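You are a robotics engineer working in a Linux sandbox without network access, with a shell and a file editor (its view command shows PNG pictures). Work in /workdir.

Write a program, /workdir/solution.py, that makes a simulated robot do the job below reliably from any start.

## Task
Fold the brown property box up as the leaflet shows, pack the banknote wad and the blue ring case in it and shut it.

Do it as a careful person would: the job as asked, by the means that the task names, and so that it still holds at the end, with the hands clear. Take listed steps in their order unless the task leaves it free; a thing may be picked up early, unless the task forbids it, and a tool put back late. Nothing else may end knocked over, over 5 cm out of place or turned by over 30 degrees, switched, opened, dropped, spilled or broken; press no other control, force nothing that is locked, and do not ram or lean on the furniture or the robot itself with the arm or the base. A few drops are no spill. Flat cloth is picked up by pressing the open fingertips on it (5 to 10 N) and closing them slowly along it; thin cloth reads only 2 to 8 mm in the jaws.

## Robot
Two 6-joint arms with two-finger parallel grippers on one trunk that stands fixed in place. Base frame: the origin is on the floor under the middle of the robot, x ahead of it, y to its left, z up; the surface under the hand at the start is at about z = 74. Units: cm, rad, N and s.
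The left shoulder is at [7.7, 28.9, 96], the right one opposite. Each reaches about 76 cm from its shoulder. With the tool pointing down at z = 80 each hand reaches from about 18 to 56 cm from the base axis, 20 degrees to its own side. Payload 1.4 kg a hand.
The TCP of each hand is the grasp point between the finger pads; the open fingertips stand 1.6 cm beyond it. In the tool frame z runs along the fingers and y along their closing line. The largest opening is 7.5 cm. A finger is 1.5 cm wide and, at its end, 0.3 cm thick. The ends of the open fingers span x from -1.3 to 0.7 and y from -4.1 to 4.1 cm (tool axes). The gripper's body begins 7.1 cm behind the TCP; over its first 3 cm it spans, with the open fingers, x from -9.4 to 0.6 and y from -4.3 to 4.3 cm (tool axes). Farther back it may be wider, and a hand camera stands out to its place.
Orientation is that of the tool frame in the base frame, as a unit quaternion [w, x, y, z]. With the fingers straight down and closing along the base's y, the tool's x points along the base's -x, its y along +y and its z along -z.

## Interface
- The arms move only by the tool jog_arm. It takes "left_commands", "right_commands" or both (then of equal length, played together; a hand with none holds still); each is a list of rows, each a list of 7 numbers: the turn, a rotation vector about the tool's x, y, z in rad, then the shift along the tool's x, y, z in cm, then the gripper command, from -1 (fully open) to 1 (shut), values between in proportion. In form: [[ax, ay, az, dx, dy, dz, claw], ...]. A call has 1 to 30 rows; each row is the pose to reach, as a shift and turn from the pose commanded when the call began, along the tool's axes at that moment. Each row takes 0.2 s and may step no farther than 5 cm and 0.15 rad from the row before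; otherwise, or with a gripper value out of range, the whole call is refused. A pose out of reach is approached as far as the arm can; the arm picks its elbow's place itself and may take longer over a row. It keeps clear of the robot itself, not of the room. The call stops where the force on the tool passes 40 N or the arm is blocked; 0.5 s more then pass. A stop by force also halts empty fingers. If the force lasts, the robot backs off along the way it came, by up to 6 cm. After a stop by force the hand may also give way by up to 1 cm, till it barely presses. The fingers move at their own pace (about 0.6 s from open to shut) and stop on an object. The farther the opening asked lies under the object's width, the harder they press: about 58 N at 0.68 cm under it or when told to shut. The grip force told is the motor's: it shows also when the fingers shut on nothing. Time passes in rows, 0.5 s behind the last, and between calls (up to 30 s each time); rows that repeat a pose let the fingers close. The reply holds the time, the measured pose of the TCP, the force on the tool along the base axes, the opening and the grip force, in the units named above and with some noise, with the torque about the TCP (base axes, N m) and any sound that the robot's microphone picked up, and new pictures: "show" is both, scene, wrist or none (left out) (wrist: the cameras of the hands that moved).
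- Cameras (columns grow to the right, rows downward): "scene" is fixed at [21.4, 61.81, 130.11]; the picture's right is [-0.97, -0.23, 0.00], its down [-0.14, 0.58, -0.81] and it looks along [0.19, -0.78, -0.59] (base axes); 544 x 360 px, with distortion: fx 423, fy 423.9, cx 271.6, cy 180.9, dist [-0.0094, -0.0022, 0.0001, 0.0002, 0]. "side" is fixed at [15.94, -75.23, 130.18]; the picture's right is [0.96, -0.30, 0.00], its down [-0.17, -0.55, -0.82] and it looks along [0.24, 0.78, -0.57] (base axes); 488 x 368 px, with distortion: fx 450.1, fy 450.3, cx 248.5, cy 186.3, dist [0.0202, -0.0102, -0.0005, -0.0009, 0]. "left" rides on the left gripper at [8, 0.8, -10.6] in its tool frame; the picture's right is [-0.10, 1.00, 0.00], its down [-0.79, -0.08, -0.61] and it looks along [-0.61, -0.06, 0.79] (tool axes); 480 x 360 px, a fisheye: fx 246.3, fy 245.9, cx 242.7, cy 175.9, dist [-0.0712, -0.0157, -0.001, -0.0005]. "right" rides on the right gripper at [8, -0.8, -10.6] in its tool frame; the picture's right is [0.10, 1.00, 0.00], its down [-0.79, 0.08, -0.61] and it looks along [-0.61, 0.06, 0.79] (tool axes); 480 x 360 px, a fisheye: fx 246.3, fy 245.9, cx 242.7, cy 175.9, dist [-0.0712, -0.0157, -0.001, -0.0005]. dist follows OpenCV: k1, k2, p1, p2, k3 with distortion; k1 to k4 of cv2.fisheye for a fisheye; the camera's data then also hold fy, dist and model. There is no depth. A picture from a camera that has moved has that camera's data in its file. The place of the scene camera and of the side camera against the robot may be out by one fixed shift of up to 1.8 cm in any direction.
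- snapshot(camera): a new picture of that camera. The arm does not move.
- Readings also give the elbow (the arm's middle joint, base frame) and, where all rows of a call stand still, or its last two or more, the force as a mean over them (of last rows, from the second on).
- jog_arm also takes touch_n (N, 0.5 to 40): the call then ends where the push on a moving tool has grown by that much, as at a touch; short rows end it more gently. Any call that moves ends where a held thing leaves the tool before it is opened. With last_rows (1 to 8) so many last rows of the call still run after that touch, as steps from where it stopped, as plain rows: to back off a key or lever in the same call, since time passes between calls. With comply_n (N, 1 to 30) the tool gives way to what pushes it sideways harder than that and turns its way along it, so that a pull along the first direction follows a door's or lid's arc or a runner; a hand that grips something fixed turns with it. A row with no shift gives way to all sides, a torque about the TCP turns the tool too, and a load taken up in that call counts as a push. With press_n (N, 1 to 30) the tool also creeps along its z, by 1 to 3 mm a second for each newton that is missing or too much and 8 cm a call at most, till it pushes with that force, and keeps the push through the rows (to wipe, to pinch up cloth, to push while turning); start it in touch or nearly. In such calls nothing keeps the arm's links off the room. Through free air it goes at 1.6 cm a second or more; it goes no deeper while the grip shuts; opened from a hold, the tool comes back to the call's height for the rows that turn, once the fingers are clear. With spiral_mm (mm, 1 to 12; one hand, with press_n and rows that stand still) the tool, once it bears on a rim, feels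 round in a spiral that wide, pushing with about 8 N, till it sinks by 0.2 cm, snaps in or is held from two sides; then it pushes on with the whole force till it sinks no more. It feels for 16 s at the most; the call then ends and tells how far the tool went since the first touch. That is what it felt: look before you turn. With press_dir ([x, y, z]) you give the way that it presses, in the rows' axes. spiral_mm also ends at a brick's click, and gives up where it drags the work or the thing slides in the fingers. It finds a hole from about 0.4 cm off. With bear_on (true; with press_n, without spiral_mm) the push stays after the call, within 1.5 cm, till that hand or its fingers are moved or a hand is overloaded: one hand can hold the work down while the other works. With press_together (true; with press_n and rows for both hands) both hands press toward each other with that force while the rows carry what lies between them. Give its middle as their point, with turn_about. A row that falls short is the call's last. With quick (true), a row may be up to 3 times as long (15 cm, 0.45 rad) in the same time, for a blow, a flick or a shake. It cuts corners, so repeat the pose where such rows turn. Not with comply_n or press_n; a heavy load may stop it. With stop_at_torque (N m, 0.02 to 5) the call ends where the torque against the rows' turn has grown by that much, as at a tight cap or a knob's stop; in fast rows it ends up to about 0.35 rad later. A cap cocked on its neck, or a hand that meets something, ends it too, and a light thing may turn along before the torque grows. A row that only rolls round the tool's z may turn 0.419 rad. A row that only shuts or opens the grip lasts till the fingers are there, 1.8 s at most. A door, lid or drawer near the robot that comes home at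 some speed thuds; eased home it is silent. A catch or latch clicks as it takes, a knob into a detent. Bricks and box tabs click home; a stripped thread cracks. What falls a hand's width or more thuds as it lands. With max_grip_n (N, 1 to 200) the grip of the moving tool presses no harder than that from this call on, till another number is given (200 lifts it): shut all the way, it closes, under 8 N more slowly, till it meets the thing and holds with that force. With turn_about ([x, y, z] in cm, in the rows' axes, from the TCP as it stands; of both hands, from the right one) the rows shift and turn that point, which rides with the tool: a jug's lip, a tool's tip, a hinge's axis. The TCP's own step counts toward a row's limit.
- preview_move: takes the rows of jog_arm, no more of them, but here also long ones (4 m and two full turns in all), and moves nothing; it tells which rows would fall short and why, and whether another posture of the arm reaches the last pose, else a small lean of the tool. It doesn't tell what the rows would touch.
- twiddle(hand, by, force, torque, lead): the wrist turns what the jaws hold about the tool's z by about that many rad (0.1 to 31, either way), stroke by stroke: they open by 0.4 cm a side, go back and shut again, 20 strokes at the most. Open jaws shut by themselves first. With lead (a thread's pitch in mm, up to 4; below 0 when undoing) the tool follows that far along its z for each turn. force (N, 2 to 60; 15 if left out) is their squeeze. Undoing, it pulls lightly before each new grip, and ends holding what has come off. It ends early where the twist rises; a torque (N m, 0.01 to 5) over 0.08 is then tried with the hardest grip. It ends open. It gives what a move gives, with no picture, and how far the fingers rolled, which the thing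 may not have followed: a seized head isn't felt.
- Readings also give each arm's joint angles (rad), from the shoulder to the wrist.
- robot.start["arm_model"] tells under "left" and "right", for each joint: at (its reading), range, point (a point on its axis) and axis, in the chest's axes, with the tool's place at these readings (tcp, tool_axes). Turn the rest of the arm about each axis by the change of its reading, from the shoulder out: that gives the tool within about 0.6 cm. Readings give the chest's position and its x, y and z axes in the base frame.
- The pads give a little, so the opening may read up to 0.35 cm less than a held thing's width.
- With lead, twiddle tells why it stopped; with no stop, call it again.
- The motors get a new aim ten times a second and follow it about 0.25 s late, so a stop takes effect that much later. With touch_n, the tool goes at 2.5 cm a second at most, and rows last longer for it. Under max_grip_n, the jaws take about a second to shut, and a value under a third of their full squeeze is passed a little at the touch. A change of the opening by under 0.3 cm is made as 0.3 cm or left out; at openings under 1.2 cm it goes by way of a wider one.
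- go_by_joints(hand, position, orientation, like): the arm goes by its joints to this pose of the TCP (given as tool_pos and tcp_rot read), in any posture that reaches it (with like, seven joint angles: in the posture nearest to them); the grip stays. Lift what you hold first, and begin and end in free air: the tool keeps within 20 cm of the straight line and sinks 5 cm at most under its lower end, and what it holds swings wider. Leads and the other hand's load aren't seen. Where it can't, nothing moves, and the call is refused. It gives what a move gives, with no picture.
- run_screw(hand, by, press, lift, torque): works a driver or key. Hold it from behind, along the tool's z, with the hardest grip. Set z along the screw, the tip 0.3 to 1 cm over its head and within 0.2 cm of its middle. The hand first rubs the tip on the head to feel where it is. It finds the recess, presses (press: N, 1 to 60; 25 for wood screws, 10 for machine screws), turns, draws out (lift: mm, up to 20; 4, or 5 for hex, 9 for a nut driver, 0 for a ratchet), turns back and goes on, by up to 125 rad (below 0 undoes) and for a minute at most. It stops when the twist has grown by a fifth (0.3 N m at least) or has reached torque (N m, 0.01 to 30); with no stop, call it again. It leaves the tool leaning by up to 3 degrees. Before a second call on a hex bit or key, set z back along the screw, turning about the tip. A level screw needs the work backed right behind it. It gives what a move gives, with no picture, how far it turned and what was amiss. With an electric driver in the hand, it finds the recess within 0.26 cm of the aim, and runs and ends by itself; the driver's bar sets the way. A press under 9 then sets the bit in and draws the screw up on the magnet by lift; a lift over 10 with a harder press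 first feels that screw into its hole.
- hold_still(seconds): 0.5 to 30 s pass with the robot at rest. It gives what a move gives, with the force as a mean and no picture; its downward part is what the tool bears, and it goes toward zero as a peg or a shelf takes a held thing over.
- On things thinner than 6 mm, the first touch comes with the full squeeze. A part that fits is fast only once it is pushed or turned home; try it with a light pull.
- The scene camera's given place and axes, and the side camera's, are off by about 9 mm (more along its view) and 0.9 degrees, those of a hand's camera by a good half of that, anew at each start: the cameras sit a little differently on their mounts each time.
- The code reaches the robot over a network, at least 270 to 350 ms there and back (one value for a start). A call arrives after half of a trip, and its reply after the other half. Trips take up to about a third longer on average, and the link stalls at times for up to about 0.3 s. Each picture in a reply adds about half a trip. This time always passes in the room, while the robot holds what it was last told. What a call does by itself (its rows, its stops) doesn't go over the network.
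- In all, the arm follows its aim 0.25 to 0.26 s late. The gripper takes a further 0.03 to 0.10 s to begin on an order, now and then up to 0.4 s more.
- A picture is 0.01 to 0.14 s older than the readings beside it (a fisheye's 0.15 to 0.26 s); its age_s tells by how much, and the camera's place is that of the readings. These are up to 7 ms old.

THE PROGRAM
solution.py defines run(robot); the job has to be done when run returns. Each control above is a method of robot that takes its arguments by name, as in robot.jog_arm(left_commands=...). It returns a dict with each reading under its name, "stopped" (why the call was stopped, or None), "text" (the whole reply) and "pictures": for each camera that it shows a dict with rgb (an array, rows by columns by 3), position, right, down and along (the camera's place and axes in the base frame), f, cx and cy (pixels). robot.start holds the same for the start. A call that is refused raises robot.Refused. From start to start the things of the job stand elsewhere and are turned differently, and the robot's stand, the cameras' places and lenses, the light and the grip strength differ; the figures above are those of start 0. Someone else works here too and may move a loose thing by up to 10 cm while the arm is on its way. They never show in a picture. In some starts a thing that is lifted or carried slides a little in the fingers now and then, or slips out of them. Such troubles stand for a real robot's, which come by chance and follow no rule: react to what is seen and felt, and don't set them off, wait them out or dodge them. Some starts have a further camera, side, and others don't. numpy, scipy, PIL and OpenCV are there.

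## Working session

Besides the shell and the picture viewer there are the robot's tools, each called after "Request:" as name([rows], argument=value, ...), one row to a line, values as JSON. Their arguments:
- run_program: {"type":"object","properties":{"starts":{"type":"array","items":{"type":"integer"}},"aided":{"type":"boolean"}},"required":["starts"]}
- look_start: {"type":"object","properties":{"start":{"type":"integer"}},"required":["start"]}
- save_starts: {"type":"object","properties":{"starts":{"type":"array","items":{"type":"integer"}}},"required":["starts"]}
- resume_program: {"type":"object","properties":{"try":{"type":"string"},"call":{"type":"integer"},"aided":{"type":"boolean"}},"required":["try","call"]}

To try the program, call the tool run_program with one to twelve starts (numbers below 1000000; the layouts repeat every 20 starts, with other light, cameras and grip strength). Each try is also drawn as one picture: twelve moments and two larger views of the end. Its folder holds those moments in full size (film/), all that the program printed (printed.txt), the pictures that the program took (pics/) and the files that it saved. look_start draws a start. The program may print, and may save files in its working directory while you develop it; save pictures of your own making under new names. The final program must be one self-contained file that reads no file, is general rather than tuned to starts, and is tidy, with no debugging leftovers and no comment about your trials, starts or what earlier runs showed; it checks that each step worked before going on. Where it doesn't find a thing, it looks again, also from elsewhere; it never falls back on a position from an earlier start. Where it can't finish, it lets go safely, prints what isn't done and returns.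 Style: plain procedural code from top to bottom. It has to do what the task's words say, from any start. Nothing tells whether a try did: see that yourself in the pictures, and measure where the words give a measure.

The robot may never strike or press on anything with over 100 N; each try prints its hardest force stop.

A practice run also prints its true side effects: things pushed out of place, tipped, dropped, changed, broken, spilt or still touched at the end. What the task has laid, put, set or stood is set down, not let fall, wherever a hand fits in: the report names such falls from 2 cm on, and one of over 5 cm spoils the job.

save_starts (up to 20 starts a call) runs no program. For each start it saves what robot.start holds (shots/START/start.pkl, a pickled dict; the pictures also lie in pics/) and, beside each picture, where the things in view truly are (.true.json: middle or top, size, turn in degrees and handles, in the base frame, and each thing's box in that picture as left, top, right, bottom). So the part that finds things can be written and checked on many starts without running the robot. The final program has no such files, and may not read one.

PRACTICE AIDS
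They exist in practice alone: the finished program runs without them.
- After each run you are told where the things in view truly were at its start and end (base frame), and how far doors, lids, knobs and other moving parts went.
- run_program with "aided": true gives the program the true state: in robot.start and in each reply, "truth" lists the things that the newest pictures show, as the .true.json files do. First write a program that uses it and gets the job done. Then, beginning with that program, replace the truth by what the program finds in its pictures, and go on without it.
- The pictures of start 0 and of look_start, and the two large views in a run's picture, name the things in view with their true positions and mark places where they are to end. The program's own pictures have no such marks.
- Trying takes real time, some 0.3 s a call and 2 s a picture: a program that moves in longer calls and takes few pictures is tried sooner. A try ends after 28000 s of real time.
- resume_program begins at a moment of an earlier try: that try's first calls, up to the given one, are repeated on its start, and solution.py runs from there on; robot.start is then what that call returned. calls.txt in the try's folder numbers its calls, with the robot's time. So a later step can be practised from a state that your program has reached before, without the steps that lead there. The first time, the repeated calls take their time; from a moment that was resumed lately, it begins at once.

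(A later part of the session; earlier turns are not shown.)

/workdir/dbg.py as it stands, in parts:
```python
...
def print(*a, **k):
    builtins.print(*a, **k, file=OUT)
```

```bash
cd /workdir && ls && cat kin.py mot.py dbg.py
```

```text
L
brief.sh
cam.py
dbg.py
e1.py
e2.py
e3.py
e4.py
e5.py
e6.py
geo.py
kin.py
last.sh
lay.py
mont.py
mot.py
pics
runs
shots
solution.py
start0
v
import numpy as np, cv2
from scipy.spatial.transform import Rotation as Rot

HANDS = ('left', 'right')
SIDE = {'left': 1.0, 'right': -1.0}
LIVE = [0, 1, 3, 4, 5, 6]
DOWN = np.diag([-1.0, 1.0, -1.0])
EX, EY, EZ = np.eye(3)
TIP = 1.6
ARM = {}


def unit(v):
    v = np.asarray(v, float)
    return v / np.linalg.norm(v)


def rot(v):
    return cv2.Rodrigues(np.asarray(v, float))[0]


def rotvec(R):
    return Rot.from_matrix(R).as_rotvec()


def turn(axis, deg):
    return rot(np.asarray(axis, float) * np.radians(deg))


def frame(R=np.eye(3), p=(0, 0, 0)):
    T = np.eye(4)
    T[:3, :3] = R
    T[:3, 3] = p
    return T


def inv(T):
    return frame(T[:3, :3].T, -T[:3, :3].T @ T[:3, 3])


def apply(T, P):
    return np.asarray(P, float) @ T[:3, :3].T + T[:3, 3]


def hinge(point, axis, rad):
    R = rot(np.asarray(axis, float) * rad)
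    return frame(R, np.asarray(point, float) - R @ np.asarray(point, float))


def load_arms(start):
    chest = np.array(start['chest position'])
    for h in HANDS:
        m = start['arm_model'][h]
        a = dict(at=np.array(m['at'])[LIVE], range=np.array(m['range'])[LIVE],
                 point=np.array(m['point'])[LIVE] + chest,
                 axis=np.array([unit(m['axis'][i]) for i in LIVE]),
                 tool=frame(Rot.from_matrix(np.array(m['tool_axes']).T).as_matrix(), np.array(m['tcp']) + chest))
        ARM[h] = a


def fk(h, q, full=False):
    a = ARM[h]
    T = np.eye(4)
    points, axes = [], []
    for i in range(6):
        points.append(apply(T, a['point'][i]))
        axes.append(T[:3, :3] @ a['axis'][i])
        T = T @ hinge(a['point'][i], a['axis'][i], q[i] - a['at'][i])
    T = T @ a['tool']
    if not full:
        return T
    points, axes = np.array(points), np.array(axes)
    return T, np.vstack([np.cross(axes, T[:3, 3] - points).T, axes.T]), points


def ik(h, T, q=None):
    """Joint angles for a TCP pose, and the least distance to a joint's end (negative: out of reach)."""
    a = ARM[h]
    if q is None:
        w = apply(T, [-4.4, 0, -16.6]) - a['point'][0]
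        az = np.arctan2(w[1], w[0])
        local = rot(-az * EZ) @ T[:3, :3]
        n = np.cross(local[:, 2], EY)
        roll = np.arctan2(local[:, 1] @ n, -local[:, 0] @ n)
        q = np.array([-SIDE[h] * az, 0.8, 1.4, 0.7, 1.57, -SIDE[h] * roll])
    q = np.array(q, float)
    for _ in range(40):
        F, J, _ = fk(h, q, True)
        e = np.r_[T[:3, 3] - F[:3, 3], 20 * rotvec(T[:3, :3] @ F[:3, :3].T)]
        if np.linalg.norm(e) < 2e-3:
            return q, float(np.min(np.minimum(q - a['range'][:, 0], a['range'][:, 1] - q)))
        J[3:] *= 20
        dq = np.linalg.solve(J.T @ J + 0.05 * np.eye(6), J.T @ e)
        q += dq * min(1.0, 0.4 / np.abs(dq).max())
        q[2] = max(q[2], 0.02)
    return q, -1.0


STIFF = np.array([80.0, 75.0, 80.0, 10.0, 11.0, 10.0])
DRAG = np.array([4.0, 12.0, 8.0, 6.0, 8.0, 6.5]) / 1000
SAG = np.array([-0.5, 1.0, -4.5, 1.3, -1.3, -0.5]) / 1000
S = dict(robot=None, now=None, cmd={}, want={}, way={}, heard=[])


def read_pose(h, reply=None):
    r = reply or S['now']
    w, x, y, z = r[h + '_tcp_rot']
    return frame(Rot.from_quat([x, y, z, w]).as_matrix(), r[h + '_tool_pos'])


def joints(h):
    return np.array(S['now'][h + '_joint angles'])[LIVE]


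def resync(h, gap):
    T = S['cmd'][h] = read_pose(h)
    S['want'][h] = at(apply(T, [0, 0, TIP]), T[:3, :3], gap)
    S['way'][h] = np.zeros(6)


def begin(robot):
    S.update(robot=robot, now=robot.start)
    if 'arm_model' in robot.start:
        load_arms(robot.start)
    for h in HANDS:
        resync(h, robot.start[h + '_finger_gap'])


def aim(z, x):
    z = unit(z)
    x = unit(np.asarray(x, float) - z * (z @ np.asarray(x, float)))
    return np.column_stack([x, np.cross(z, x), z])


def at(p, R, gap=0.0, push=(0, 0, 0)):
    return np.array(p, float), R, float(gap), np.array(push, float)


def mix(a, b, s):
    return (a[0] + s * (b[0] - a[0]), a[1] @ rot(s * rotvec(a[1].T @ b[1])), a[2] + s * (b[2] - a[2]), a[3] + s * (b[3] - a[3]))


def tcp(p, R):
    return frame(R, np.asarray(p, float) - TIP * R[:, 2])


def commands(h, path):
    """The poses to command so that the soft, rubbing joints follow the path and push as it asks."""
    q, _ = ik(h, tcp(*S['want'][h][:2]), joints(h))
    way = S['way'][h]
    out = []
    for p, R, gap, push in path:
        q2, room = ik(h, tcp(p, R), q)
        if room < 0: print('   !! unreachable', h, p, q2, room)
        way = np.clip(way + (q2 - q) / 0.002, -1, 1)
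        q = q2
        J = fk(h, q, True)[1]
        torque = J.T @ np.r_[push, np.cross(TIP * R[:, 2], push)] / 100
        out.append((fk(h, q + way * DRAG + SAG + torque / STIFF), gap))
    S['way'][h] = way
    return out


def play(paths, **kw):
    n = len(next(iter(paths.values())))
    plans = {h: commands(h, path) for h, path in paths.items()}
    for i in range(0, n, 30):
        args = {}
        for h, plan in plans.items():
            back = inv(S['cmd'][h])
            rows = []
            for T, gap in plan[i:i + 30]:
                D = back @ T
                rows.append([float(v) for v in (*rotvec(D[:3, :3]), *D[:3, 3], np.clip(1 - gap / 3.75, -1, 1))])
            args[h + '_commands'] = rows
        r = S['robot'].jog_arm(**args, **{k: v for k, v in kw.items() if k != 'show' or i + 30 >= n})
        S['now'] = r
        LOG.append(dict({k: v for k, v in r.items() if k != 'pictures'}, cmd={h: p[min(n, i + 30) - 1][0] for h, p in plans.items()}, pics=list(r.get('pictures', {}))))
        extra = [l for l in r['text'].split('\n') if not l.startswith(('t:', 'left_', 'right_', 'chest', 'stops so far', 'left joints', 'right joints'))]
        if extra: print('   >>', extra)
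        short = r['stopped'] or 'out of reach' in r['text']
        for h in paths:
            k = min(n, i + 30) - 1
            S['cmd'][h], S['want'][h] = plans[h][k][0], paths[h][k]
            if short:
                resync(h, paths[h][k][2])
        if short:
            return False
    return True


def go(step=2.0, rest=1, show=None, **ways):
    """ways: hand -> list of (tip point, rotation, opening, push), walked together."""
    kw = {k: ways.pop(k) for k in list(ways) if k not in HANDS}
    if show: kw['show'] = show
    paths = {h: [] for h in ways}
    last = {h: S['want'][h] for h in ways}
    for k in range(len(next(iter(ways.values())))):
        goal = {h: at(*w[k]) for h, w in ways.items()}
        n = 1
        for h in ways:
            a, b = last[h], goal[h]
            n = max(n, int(np.ceil(max(np.linalg.norm(b[0] - a[0]) / step, np.linalg.norm(rotvec(a[1].T @ b[1])) / min(0.1, step * 0.15) + np.linalg.norm(b[3] - a[3]) / 3))))
        for h in ways:
            paths[h] += [mix(last[h], goal[h], i / n) for i in range(1, n + 1)]
        last = goal
    for h in ways:
        paths[h] += [last[h]] * rest
    return play(paths, **kw)


import pickle
LOG = []
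np.set_printoptions(precision=2, suppress=True, linewidth=200)
SHORT = {'front wall': 'F', 'back wall': 'B', 'lid': 'lid', 'tuck flap': 'tuck'}
for _s in ('left', 'right'):
    for _n, _k in (('outer wall', 'O'), ('wall top', 'T'), ('inner wall', 'I'), ('front ear', 'fe'), ('back ear', 'be'), ('lid wing', 'w')):
        SHORT[_s + ' ' + _n] = _s[0] + _k


def truth(r=None):
    return {t['name']: t for t in (r or S['now']).get('truth', [])}


def true_box():
    T = truth()
    b = T['brown property box']
    a = np.radians(b['yaw'] + 90)
    return frame(rot(a * EZ), [b['centre'][0], b['centre'][1], 74.0])


def rep(tag=''):
    T = truth()
    b = T.get('brown property box', {})
    ang = {SHORT[n[19:]]: t['now'] for n, t in T.items() if 'moves' in t}
    s = f"[{len(LOG)}] {tag} t={S['now']['t']} box {b.get('centre')} y{b.get('yaw')} t{b.get('tilt')} " + ' '.join(f'{k}={v:.0f}' for k, v in sorted(ang.items()) if abs(v) > 0.5)
    if b:
        B = inv(true_box())
        for h in (LOG[-1].get('cmd', HANDS) if LOG else HANDS):
            s += f"\n      {h[0]} tip {apply(B @ read_pose(h), [0, 0, TIP])} err {B[:3, :3] @ (apply(read_pose(h), [0, 0, TIP]) - S['want'][h][0])} F {np.array(S['now'].get(h + '_mean force', S['now'][h + '_force']))} gap {S['now'][h + '_finger_gap']}"
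    print(s)


def snap(*cams):
    for c in cams:
        r = S['robot'].snapshot(camera=c)
        LOG.append(dict({k: v for k, v in S['now'].items() if k != 'pictures'}, truth=r.get('truth'), pics=[c]))


def run(robot):
    begin(robot)
    try:
        main(robot)
    finally:
        pickle.dump(LOG, open('log.pkl', 'wb'))
        open('out.txt', 'w').write(OUT.getvalue())


import io, builtins
OUT = io.StringIO()


def print(*a, **k):
    builtins.print(*a, **k, file=OUT)
```

```bash
cd /workdir && cat e6.py cam.py last.sh brief.sh mont.py; ls runs
```

```text
def tip(h):
    return apply(read_pose(h), [0, 0, TIP])


def anchor(h):
    w = S['want'][h]
    S['want'][h] = (tip(h),) + w[1:]
    return tip(h)


def ang(*ks):
    a = {SHORT[n[19:]]: t['now'] for n, t in truth().items() if 'moves' in t}
    return np.array([a.get(k, np.nan) for k in ks])


def main(robot):
    B = true_box(); RB = B[:3, :3]
    W = lambda *p: apply(B, p)
    U, V = RB[:, 0], RB[:, 1]
    RL = RB @ aim([0.1, -0.4, -1], [-1, 0, 0])
    go(left=[(W(-2.5, 3, 6), RL, 0), (W(-2.5, 3, 0.3), RL, 0), (W(-2.5, 3, 0.1), RL, 0, -22 * EZ - 3 * V)], step=2); rep('down')
    h = 'right'
    rng = np.random.default_rng(0)
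    H = lambda: round(float(np.radians(ang('rO', 'rT', 'rI')) @ [10.2, 5.2, 4.7]), 2)
    for name, tilt, gap, xd in [('outer', -15, 0, [-1, 0, 0]), ('outer', -5, 0, [-1, 0, 0]), ('outer', 5, 0, [-1, 0, 0]), ('outer', 20, 0, [-1, 0, 0]), ('outer', 45, 0, [-1, 0, 0]), ('outer', 58, 0, [-1, 0, 0]),
                                ('pad', 58, 2, [-1, 0, 0]), ('pad', 40, 3, [-1, 0, 0]), ('pad', 25, 7.5, [-1, 0, 0]), ('pad', 15, 7.5, [-1, 0, 0]), ('pad', 8, 7.5, [-1, 0, 0]), ('xedge', -5, 0, [-0.3, 1, 0])]:
        for k in range(6):
            F = [4, 8][k % 2]; n = [1, 3, 6][k // 2]
            B = true_box()
            t = np.radians(tilt)
            R = RB @ aim([0, np.sin(t), -np.cos(t)], xd)
            off = R[:, 1] * gap / 2
            edge = W(-2.5, -18.8, 0) + off
            out = edge - 1.0 * V * (1 + (name == 'xedge'))
            go(right=[(out + 3 * EZ, R, gap)], step=3)
            go(right=[(out + 0.6 * EZ, R, gap), (out + 0.2 * EZ, R, gap, -4 * EZ)], step=1)
            p0 = anchor(h)
            go(right=[(p0, R, gap, -0.5 * EZ), (p0 + 0.8 * V, R, gap, 1 * V - 0.5 * EZ)], step=0.3)
            tr = []
            for f in (3, F, F):
                p = anchor(h); tr.append(RB.T @ (p - p0))
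                go(right=[(p, R, gap, f * V - 1.0 * EZ)])
            p = anchor(h); tr.append(RB.T @ (p - p0))
            h0 = H()
            go(right=[(p + 1.2 * EZ + 0.1 * V, R, gap, F * (V - 0.12 * EZ))], step=1.25 / n)
            h1 = H(); p1 = RB.T @ (tip(h) - p)
            S['now'] = robot.hold_still(seconds=3)
            print(name, tilt, 'F', F, 'n', n, 'H', h0, h1, H(), 'at', RB.T @ (p - edge), 'dv', np.array(tr)[:, 1], 'dz', np.array(tr)[:, 2], 'lift', p1, 'box', truth()['brown property box']['centre'][1])
            go(right=[(out + 2 * EZ - V, R, gap)], step=3)
            if abs(H()) > 0.03:
                go(right=[(edge + 1 * V + 2 * EZ, R, gap), (edge + 1 * V + 0.2 * EZ, R, gap, -4 * EZ), (edge + 1 * V + 2 * EZ, R, gap)], step=1)
import numpy as np,cv2
def project(c,P):
    P=np.asarray(P,float)-np.array(c['position'])
    x=P@np.array(c['right']);y=P@np.array(c['down']);z=P@np.array(c['along'])
    k=c['dist']
    if c['model']=='fisheye':
        r=np.hypot(x,y)+1e-12;t=np.arctan2(r,z);t2=t*t
        d=t*(1+t2*(k[0]+t2*(k[1]+t2*(k[2]+t2*k[3]))))
        u,v=d*x/r,d*y/r
    else:
        a,b=x/z,y/z;r2=a*a+b*b;q=1+r2*(k[0]+r2*(k[1]+r2*k[4]))
        u=a*q+2*k[2]*a*b+k[3]*(r2+2*a*a);v=b*q+k[2]*(r2+2*b*b)+2*k[3]*a*b
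    return np.stack([c['f']*u+c['cx'],c['fy']*v+c['cy']],-1)
#!/bin/bash
D=$(ls -d /workdir/runs/* | tail -1); ln -sfn $D /workdir/L; echo $D; grep -v '^$' $D/out.txt | cut -c1-${1:-220}
#!/bin/bash
P=$(ls -d /workdir/runs/* | tail -1 | sed 's/_start.*//')
for d in ${P}_*; do echo $d; grep -v ' tip ' $d/out.txt | sed 's/t=.* t[0-9]* //; s/^\[[0-9]*\]//' | cut -c1-200| tr '\n' ';'; echo; done
import sys,cv2,numpy as np
# usage: mont.py out cols scale files...
out,cols,sc=sys.argv[1],int(sys.argv[2]),float(sys.argv[3])
ims=[]
for f in sys.argv[4:]:
    crop=None
    if ':' in f:
        f,c=f.split(':');crop=list(map(int,c.split(',')))
    im=cv2.imread(f)
    if crop: im=im[crop[1]:crop[3],crop[0]:crop[2]]
    im=cv2.resize(im,None,fx=sc,fy=sc,interpolation=cv2.INTER_CUBIC if sc>1 else cv2.INTER_AREA)
    cv2.putText(im,f.split('/')[-1][:-4],(3,14),0,0.5,(0,255,255),1)
    ims.append(im)
H=max(i.shape[0] for i in ims);W=max(i.shape[1] for i in ims)
rows=(len(ims)+cols-1)//cols
M=np.zeros((rows*H,cols*W,3),np.uint8)
for k,i in enumerate(ims): M[k//cols*H:k//cols*H+i.shape[0],k%cols*W:k%cols*W+i.shape[1]]=i
cv2.imwrite(out,M)
002_start0
003_start0
004_start1
004_start13
004_start6
005_start0
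006_start1
007_start1
008_start1
009_start10
009_start11
009_start21
010_start10
010_start11
010_start21
011_start11
```

View /workdir/start0/pics/000_scene.png

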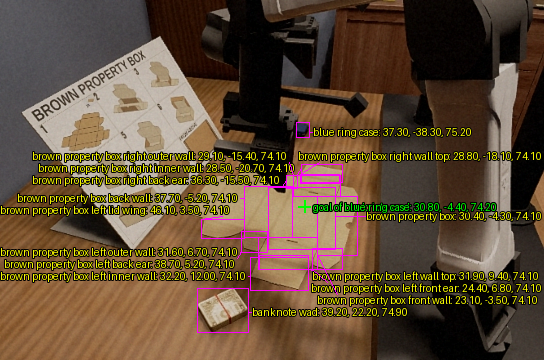

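```bash
cd /workdir && ls v shots/0 shots/0/pics runs/004_start1 runs/004_start1/pics runs/008_start1; cat shots/0/pics/*scene*.true.json | head -c 3500; cat e4.py
```

```text
runs/004_start1:
calls.txt
film
film.png
log.pkl
pics
printed.txt
solution.py

runs/004_start1/pics:
000_left.json
000_left.png
000_right.json
000_right.png
000_scene.json
000_scene.png
000_side.json
000_side.png
002_left.json
002_left.png
006_left.json
006_left.png
011_left.json
011_left.png
015_left.json
015_left.png
017_left.json
017_left.png
018_left.json
018_left.png
019_left.json
019_left.png
023_left.json
023_left.png
027_left.json
027_left.png
031_left.json
031_left.png
033_left.json
033_left.png
034_left.json
034_left.png
035_left.json
035_left.png
039_left.json
039_left.png
043_left.json
043_left.png
047_left.json
047_left.png
049_left.json
049_left.png
050_left.json
050_left.png
051_left.json
051_left.png
055_left.json
055_left.png
061_right.json
061_right.png
065_right.json
065_right.png
069_right.json
069_right.png
072_right.json
072_right.png
074_right.json
074_right.png
075_right.json
075_right.png
076_right.json
076_right.png
080_right.json
080_right.png
084_right.json
084_right.png
088_right.json
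088_right.png
089_right.json
089_right.png
090_right.json
090_right.png
091_right.json
091_right.png
095_right.json
095_right.png
099_right.json
099_right.png
102_right.json
102_right.png
104_right.json
104_right.png
105_right.json
105_right.png
106_right.json
106_right.png
110_right.json
110_right.png

runs/008_start1:
calls.txt
film
film.png
log.pkl
pics
printed.txt
solution.py

shots/0:
pics
start.pkl

shots/0/pics:
000_left.json
000_left.png
000_left.true.json
000_right.json
000_right.png
000_right.true.json
000_scene.json
000_scene.png
000_scene.true.json
000_side.json
000_side.png
000_side.true.json

v:
a.png
all_scene.png
all_side.png
leaf.png
s0_left.png
s0_right.png
s0_scene.png
s0_side.png
{"time_s": 0.0, "things": [{"name": "brown property box", "centre": [30.4, -4.3, 74.1], "size": [17.1, 9.7, 0.2], "yaw": -96.0, "tilt": 0, "foot_top_z": [74.0, 74.2], "box": [268, 187, 335, 249]}, {"name": "banknote wad", "centre": [39.2, 22.2, 74.9], "size": [5.2, 6.6, 1.8], "yaw": 134.0, "tilt": 0, "foot_top_z": [74.0, 75.8], "box": [197, 288, 248, 332]}, {"name": "brown property box inside", "top": [30.8, -4.4, 74.2], "size": [13.2, 7.1], "yaw": -96.0}, {"name": "blue ring case", "centre": [37.3, -38.3, 75.2], "size": [4.6, 4.6, 2.4], "yaw": 83.0, "tilt": 0, "foot_top_z": [74.0, 76.4], "box": [296, 122, 309, 137]}, {"name": "brown property box left wall top", "centre": [31.9, 9.4, 74.1], "moves": "turns", "axis": [0.99, -0.11, 0.0], "pivot": [31.9, 9.2, 74.1], "now": -0.0, "shut_open": [90.0, 0.0], "box": [259, 255, 308, 269]}, {"name": "brown property box left inner wall", "centre": [32.2, 12.0, 74.1], "handles": [[32.4, 13.7, 74.1]], "moves": "turns", "axis": [0.99, -0.11, 0.0], "pivot": [31.9, 9.6, 74.1], "now": -0.0, "shut_open": [90.0, 0.0], "box": [250, 257, 308, 290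]}, {"name": "brown property box left outer wall", "centre": [31.6, 6.7, 74.1], "moves": "turns", "axis": [0.99, -0.11, 0.0], "pivot": [31.3, 4.2, 74.1], "now": -0.0, "shut_open": [90.0, 0.0], "box": [258, 237, 317, 269]}, {"name": "brown property box left front ear", "centre": [24.4, 6.8, 74.1], "handles": [[24.9, 8.3, 74.1]], "moves": "turns", "axis": [0.99, -0.11, 0.0], "pivot": [23.9, 4.8, 74.1], "now": -0.0, "shut_open": [90.0, 0.0], "box": [312, 248, 342, 269]}, {"name": "brown property box left back ear", "centre": [38.7, 5.2, 74.1], "handles": [[38.5, 6.8, 74.1]], "moves": "turns", "axis": [0.99, -0.11, 0.0], "pivot": [38.6, 3.1, 74.1], "now": 0.0, "shut_open": [90.0, 0.0], "box": [241, 231, 267, 252]}, {"name": "brown property box right inner wall", "centre": [28.5, -20.7, 74.1], "handles": [[28.4, -22.4, 74.1]], "moves": "turns", "axis": [-0.99, 0.11, 0.0], "pivot": [28.8, -18.3, 74.1], "now": -0.0, "shut_open": [90.0, 0.0], "box": [301, 164, 342, 182]}, {"name": "brown property box right wall top", "centre": [28.8, -18.1, 74.1], "moves": "turns", "axis": [-0.99, 0.11, 0.0], "pivot": [28.9, -17.8, 74.1], "now": -0.0, "shut_open": [90.0, 0.0], "box": [300, 174, 339, 183]}, {"name": "brown property box left lid wing", "centre": [46.1, 3.5, 74.1], "handles": [[47.2, 5.0, 74.1]], "moves": "turns", "axis": [0.99, -0.11, 0.0], "pivot": [45.6, 1.8, 74.1], "now": 0.0, "shut_open": [90.0, 0.0], "box": [201, 219, 244, 238]}, {"name": "brown property box front wall", "centre": [23.1, -3.5, 74.1], "moves": "turns", "axis": [0.11, 0.99, 0.0], "pivot": [25.5, -3.8, 74.1], "now": 0.0, "shut_open": [90.0, 0.0], "box": [317, 196, 357, 255]}, {"name": "brown property box right back ear", "centre": [36.3, -15.5, 74.1], "handles": [[35.8, -17.0, 74.1]], "moves": "turns", "axis": [-0.99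, 0.11, 0.0], "pivot": [36.8, -13.5, 74.1], "now": 0.0, "shut_open": [90.0, 0.0], "box": [286, 175, 297, 188]}, {"name": "brown property box right outer wall", "centre": [29.1, -15.4, 74.1], "moves": "turns", "axis": [-0.99, 0.11, 0.0], "pivot": [29.4, -12.9, 74.1], "now": -0.0, "shut_open": [90.0, 0.0], "box": [293, 175, 340, 196]}, {"name": "brown property box back wall", "centre": [37.7, -5.2, 74.1], "moves": "turns", "axis": [-0.11, -0.99, 0.0], "pivot": [35.2, -4.9, 74.1], "now": -0.0, "shut_open": [90.0, 0.0], "box": [244, 186, 292, 237]}]}

def main(robot):
    B = true_box(); RB = B[:3, :3]
    W = lambda *p: apply(B, p)
    RL = RB @ aim([0.0, -0.7, -1], [-1, 0, 0])
    go(left=[(W(0, 6, 6), RL, 0), (W(0, 6, 0.3), RL, 0), (W(0, 6, 0.1), RL, 0, (0, 0, -15))], step=2); rep('down')
    RT = lambda t: RB @ aim([0, np.sin(np.radians(t)), -np.cos(np.radians(t))], [-1, 0, 0])
    R = RT(-10)
    go(right=[(W(-2.5, -20, 4), R, 0), (W(-2.5, -20, 0.3), R, 0), (W(-2.5, -20, 0.1), R, 0, (0, 0, -3))])
    z0 = apply(inv(B) @ read_pose('right'), [0, 0, TIP])[2]
    go(right=[(W(-2.5, -20, z0), R, 0, (0, 0, -2)), (W(-2.5, -18.9, z0), R, 0, RB @ (0, 2, -2)), (W(-2.5, -18.9, z0), R, 0, RB @ (0, 5, -2))], step=0.3)
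    p = apply(inv(B) @ read_pose('right'), [0, 0, TIP])
    for a in (3, 6, 9, 12, 15, 18, 22):
        t = np.radians(a)
        d = np.array([5 * np.cos(t) + .45 * np.cos(2 * t) + 4.7 * np.cos(3 * t), 5 * np.sin(t) + .45 * np.sin(2 * t) + 4.7 * np.sin(3 * t)])
        R = RT(-10 + 2.7 * a)
        go(right=[(W(p[0], p[1] + 10.15 - d[0], p[2] + d[1]), R, 0, RB @ (0, .15 * d[0], -.15 * d[1]))], step=0.3); rep(f'a {a}')
    for v, z in ((14, 4), (14, 2.5), (17, 1), (14, 1), (8.5, 3.5), (14, 1), (8.5, 3.5), (5.5, 3), (8, 4), (14, 1), (8, 4), (5.5, 3), (4.5, 1.0), (8, 4), (14, 1)):
        go(right=[(W(0, -v, z), R, 0)], step=0.7); rep(f'v {v} z {z}')
    for i in range(0):
        S['now'] = robot.hold_still(seconds=10); rep()
    R = RT(0)
    go(right=[(W(0, -14, 13), R, 0), (W(0, -4, 13), R, 0), (W(0, -4, 4), R, 0)])
    for v, z in ((10, 4), (4, 4), (12, 2.5), (4, 4), (12, 2.5), (12.5, 0.3), (12, 2.5), (4, 4)):
        go(right=[(W(0, -v, z), R, 0)], step=1); rep(f'back v {v} z {z}')
```

View /workdir/v/leaf.png

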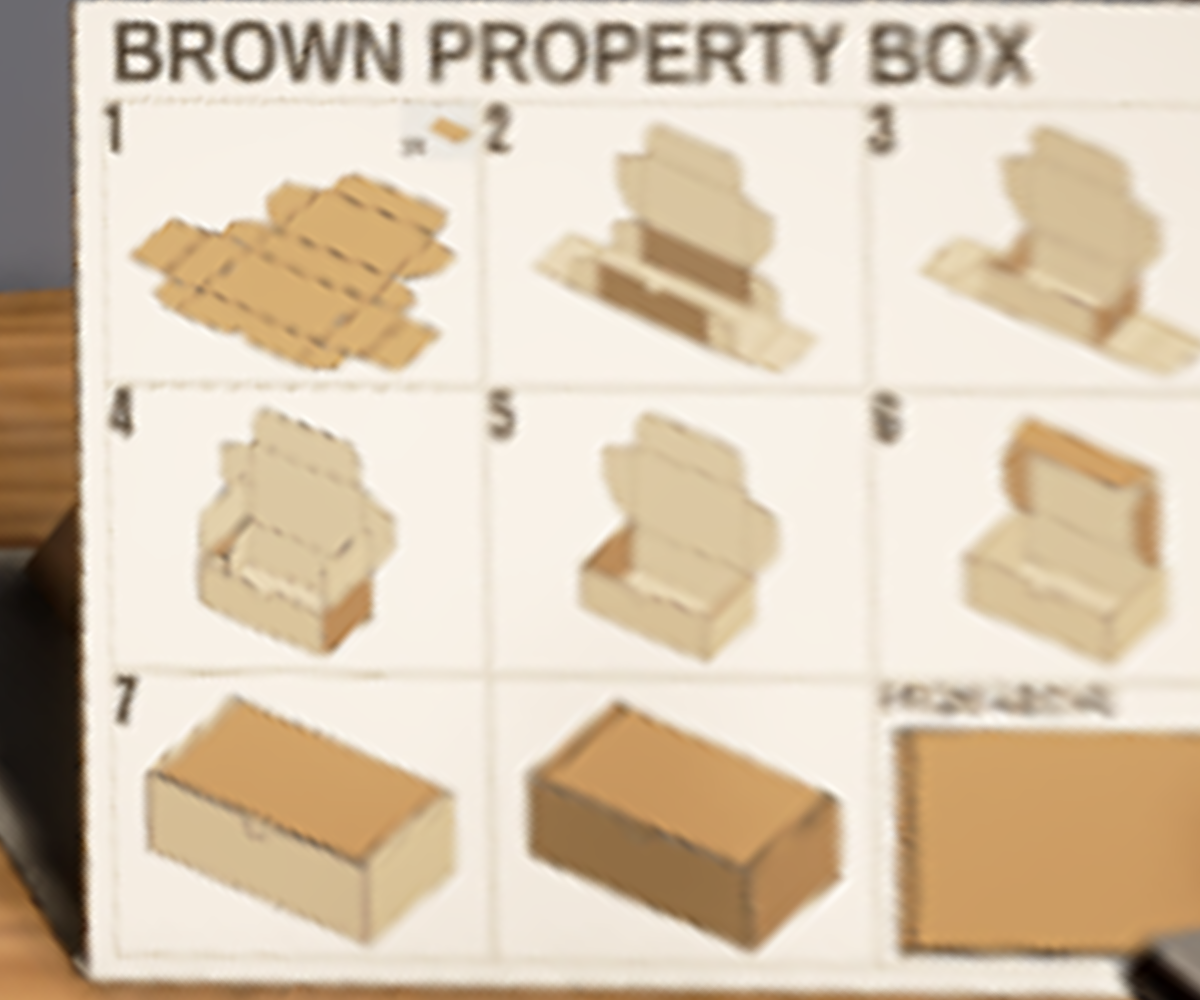

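```bash
cd /workdir && python3 mont.py v/a.png 3 1 runs/004_start1/pics/{002,006,011,015,023,027}_left.png runs/004_start1/pics/{061,065,069}_right.png
```

```text
(no output)
```

View /workdir/v/a.png

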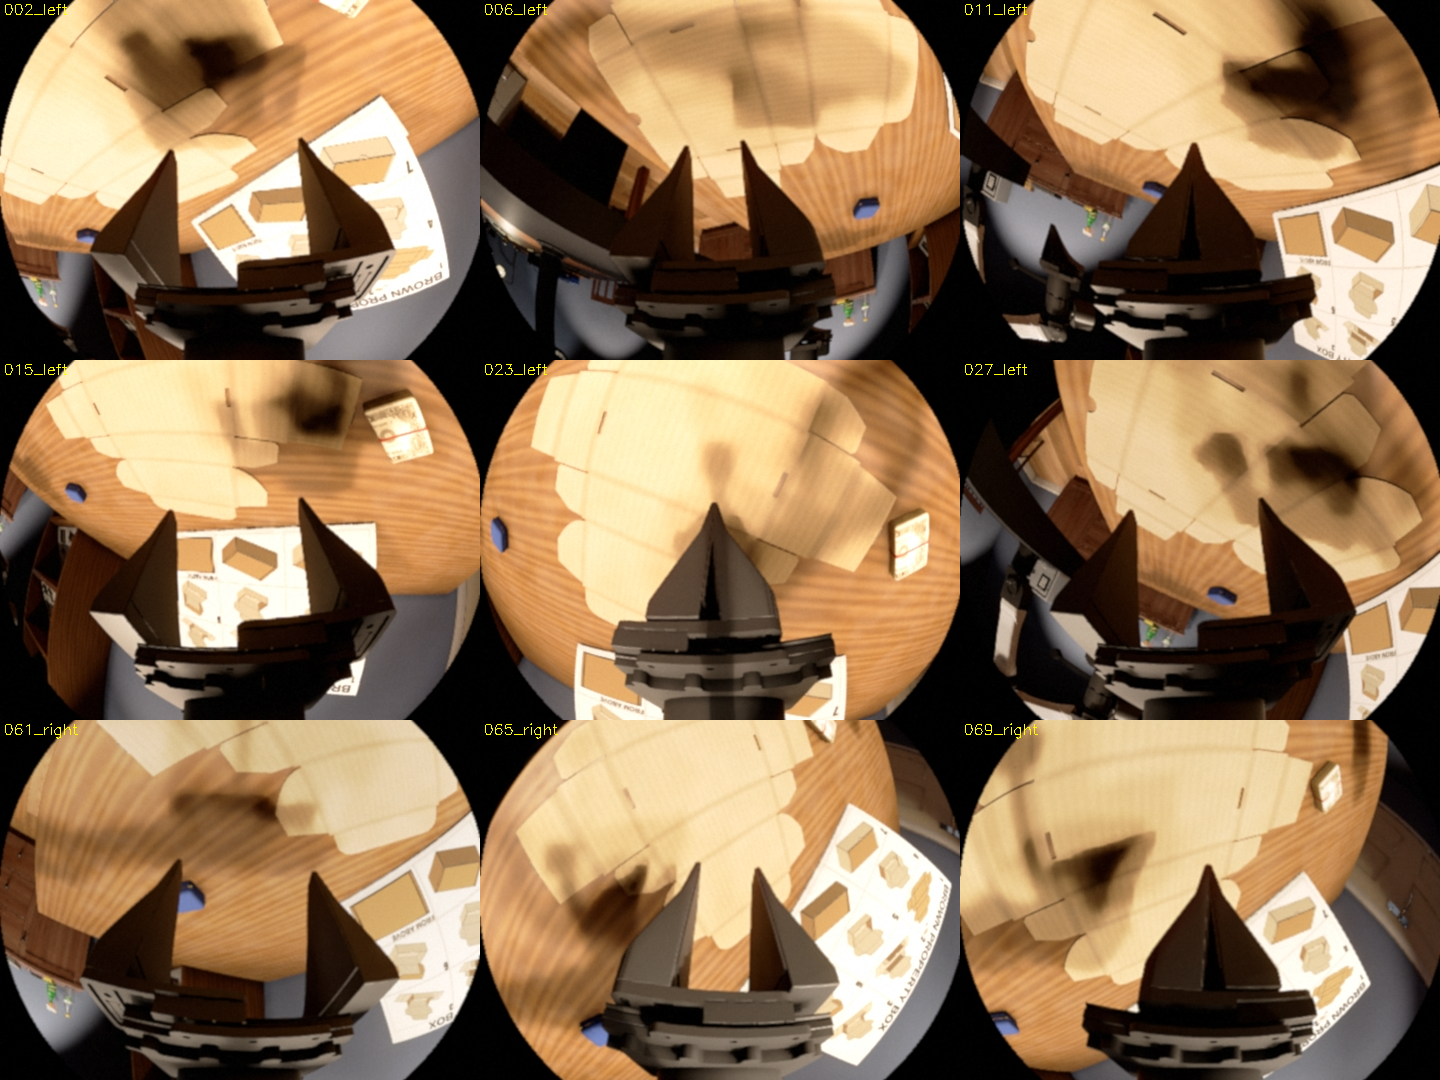

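```bash
cd /workdir && cat geo.py | head -60; cat e2.py | head -40; cat runs/004_start1/pics/006_left.json; python3 -c "
import pickle
L=pickle.load(open('runs/004_start1/log.pkl','rb'))
print(len(L)); print({k:(v if k not in('text','truth') else '..') for k,v in L[5].items()})
print([i for i,l in enumerate(L) if l.get('pics')])
"; head -8 runs/004_start1/calls.txt | cut -c1-200
```

```text
import json,glob,numpy as np,collections
acc=collections.defaultdict(list)
def add(L):
    T={t['name']:t for t in L}
    b=T['brown property box'];c=np.array(b['centre'][:2])
    l=T.get('brown property box left inner wall');r=T.get('brown property box right inner wall')
    if l and r:
        d=np.array(l['centre'][:2])-r['centre'][:2];a=np.arctan2(d[1],d[0])-np.pi/2
    else: return
    R=np.array([[np.cos(a),-np.sin(a)],[np.sin(a),np.cos(a)]])
    for n,t in T.items():
        if 'moves' in t:
            acc[n].append(np.r_[R.T@(np.array(t['centre'][:2])-c),R.T@(np.array(t['pivot'][:2])-c),R.T@(np.array(t['handles'][0][:2])-c) if 'handles' in t else [0,0]])
for s in range(20):
    add(sum([json.load(open(f))['things'] for f in glob.glob(f'shots/{s}/pics/*.true.json')],[]))
for l in open('runs/002_start0/printed.txt'):
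    if l.startswith('[{'):
        try:
            L=json.loads(l);print(len(L),[t['name'][19:] for t in L]);add(L+json.load(open('shots/0/pics/000_scene.true.json'))['things'])
        except Exception as e: print(e)
for n,v in sorted(acc.items()): print(n[19:].ljust(20),len(v),np.round(np.mean(v,0),2))


def main(robot):
    B = true_box(); RB = B[:3, :3]
    W = lambda *p: apply(B, p)
    rng = np.random.default_rng(1)
    go(left=[([30, 35, 90], DOWN, 0)], right=[([30, -35, 90], DOWN, 0)], step=4)
    for h in HANDS:
        s = SIDE[h]
        n = 0
        while n < 14:
            p = W(rng.uniform(0, 12), s * rng.uniform(-2, 14), rng.uniform(5, 12))
            R = RB @ aim([rng.uniform(-0.5, 0.7), -s * rng.uniform(-0.4, 1), -1], turn(EZ, -s * rng.uniform(-40, 110)) @ [-1, 0, 0])
            T = tcp(p, R)
            if min(ik(h, blend(S['cmd'][h], T, x))[1] for x in (0.25, 0.5, 0.75, 1)) < 0.1: continue
            n += 1
            go(**{h: [(p, R, [0, 7.5, 3][n % 3])]}, rest=3, step=3, show='wrist')
            for k in range(2):
                d = rng.normal(size=3) * 1.0
                go(**{h: [(p + d, R @ rot(rng.normal(size=3) * 0.03), S['grip'][h])]}, rest=2, step=0.4, show='wrist' if n % 4 == 0 else None)
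        go(**{h: [([30, 35 * s, 90], DOWN, 0)]}, step=4)
{"position": [48.65, 11.72, 93.75], "right": [0.7757, -0.6299, -0.0393], "down": [-0.3334, -0.4619, 0.822], "along": [-0.5358, -0.6245, -0.5682], "f": 246.3, "cx": 242.7, "cy": 175.9, "fy": 245.9, "dist": [-0.0712, -0.0157, -0.001, -0.0005], "model": "fisheye", "age_s": 0.221}87
{'stopped': None, 'text': '..', 't': 16.5, 'left_tool_pos': [38.96, 1.57, 85.02], 'left_tcp_rot': [0.034, 0.871, 0.467, -0.15], 'left_force': [4.4, -2.5, 0.3], 'left_mean force': [4.64, -2.43, 0.01], 'left_ft_torque': [0.0, -0.01, -0.03], 'left_finger_gap': 2.99, 'left_finger_force': 0.1, 'left_joint angles': [0.693, 0.778, 0.0, 1.241, 1.173, 1.267, -1.473], 'left_elbow': [21.82, 16.9, 114.79], 'right_tool_pos': [29.87, -35.09, 91.63], 'right_tcp_rot': [-0.003, 0.004, 1.0, -0.006], 'right_force': [2.7, -0.1, 0.1], 'right_mean force': [2.91, -0.28, 0.77], 'right_ft_torque': [-0.04, 0.06, -0.05], 'right_finger_gap': 0.0, 'right_finger_force': 44.2, 'right_joint angles': [-0.171, 0.096, 0.0, 1.983, 1.068, 1.583, -0.166], 'right_elbow': [10.39, -30.81, 122.29], "left joints allow a turn about the tool's z of": [0.524, -3.665], 'chest position': [-0.0, 0.0, 96.0], 'chest axes': [[1.0, 0.0, 0.0], [0.0, 1.0, 0.0], [0.0, 0.0, 1.0]], 'truth': '..', 'cmd': {'left': array([[ 5.23461698e-01,  8.25082789e-01, -2.12664621e-01,
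         3.89062281e+01],
       [ 8.00005960e-01, -5.61827047e-01, -2.10572631e-01,
         1.33510271e+00],
       [-2.93220590e-01, -5.99062574e-02, -9.54166089e-01,
         8.56044464e+01],
       [ 0.00000000e+00,  0.00000000e+00,  0.00000000e+00,
         1.00000000e+00]])}, 'pics': []}
[1, 4, 7, 10, 11, 12, 13, 16, 19, 22, 23, 24, 25, 28, 31, 34, 35, 36, 37, 40, 44, 47, 50, 53, 54, 55, 56, 59, 62, 65, 66, 67, 68, 71, 74, 77, 78, 79, 80, 83]
1 1.9 s jog_arm
2 5.5 s jog_arm
3 7.7 s jog_arm
4 9.6 s jog_arm
5 13.4 s jog_arm
6 16.5 s jog_arm
7 20.4 s jog_arm
8 23.8 s jog_arm
```

```bash
cd /workdir && cat > t1.py <<'E'
import cv2,numpy as np,glob
fs=['runs/004_start1/pics/027_left.png','runs/004_start1/pics/065_right.png']+sorted(glob.glob('runs/004_start13/pics/*left.png'))[3:4]+sorted(glob.glob('runs/004_start6/pics/*right.png'))[3:4]
rows=[]
for f in fs:
    im=cv2.imread(f);g=cv2.GaussianBlur(im.astype(np.float32),(0,0),0.8)+4
    B,G,R=np.log(g).transpose(2,0,1)
    a=G-R;b=B-R
    hue=(g[...,1]-g[...,0])/(g[...,2]-g[...,0]+3)
    show=lambda x,lo,hi:cv2.cvtColor(np.clip((x-lo)/(hi-lo)*255,0,255).astype(np.uint8),cv2.COLOR_GRAY2BGR)
    rows.append(np.hstack([im,show(a,-0.6,0),show(hue,0.3,0.75)]))
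cv2.imwrite('v/a.png',cv2.resize(np.vstack(rows),None,fx=.85,fy=.85,interpolation=cv2.INTER_AREA))
E
python3 t1.py
```

```text
(no output)
```

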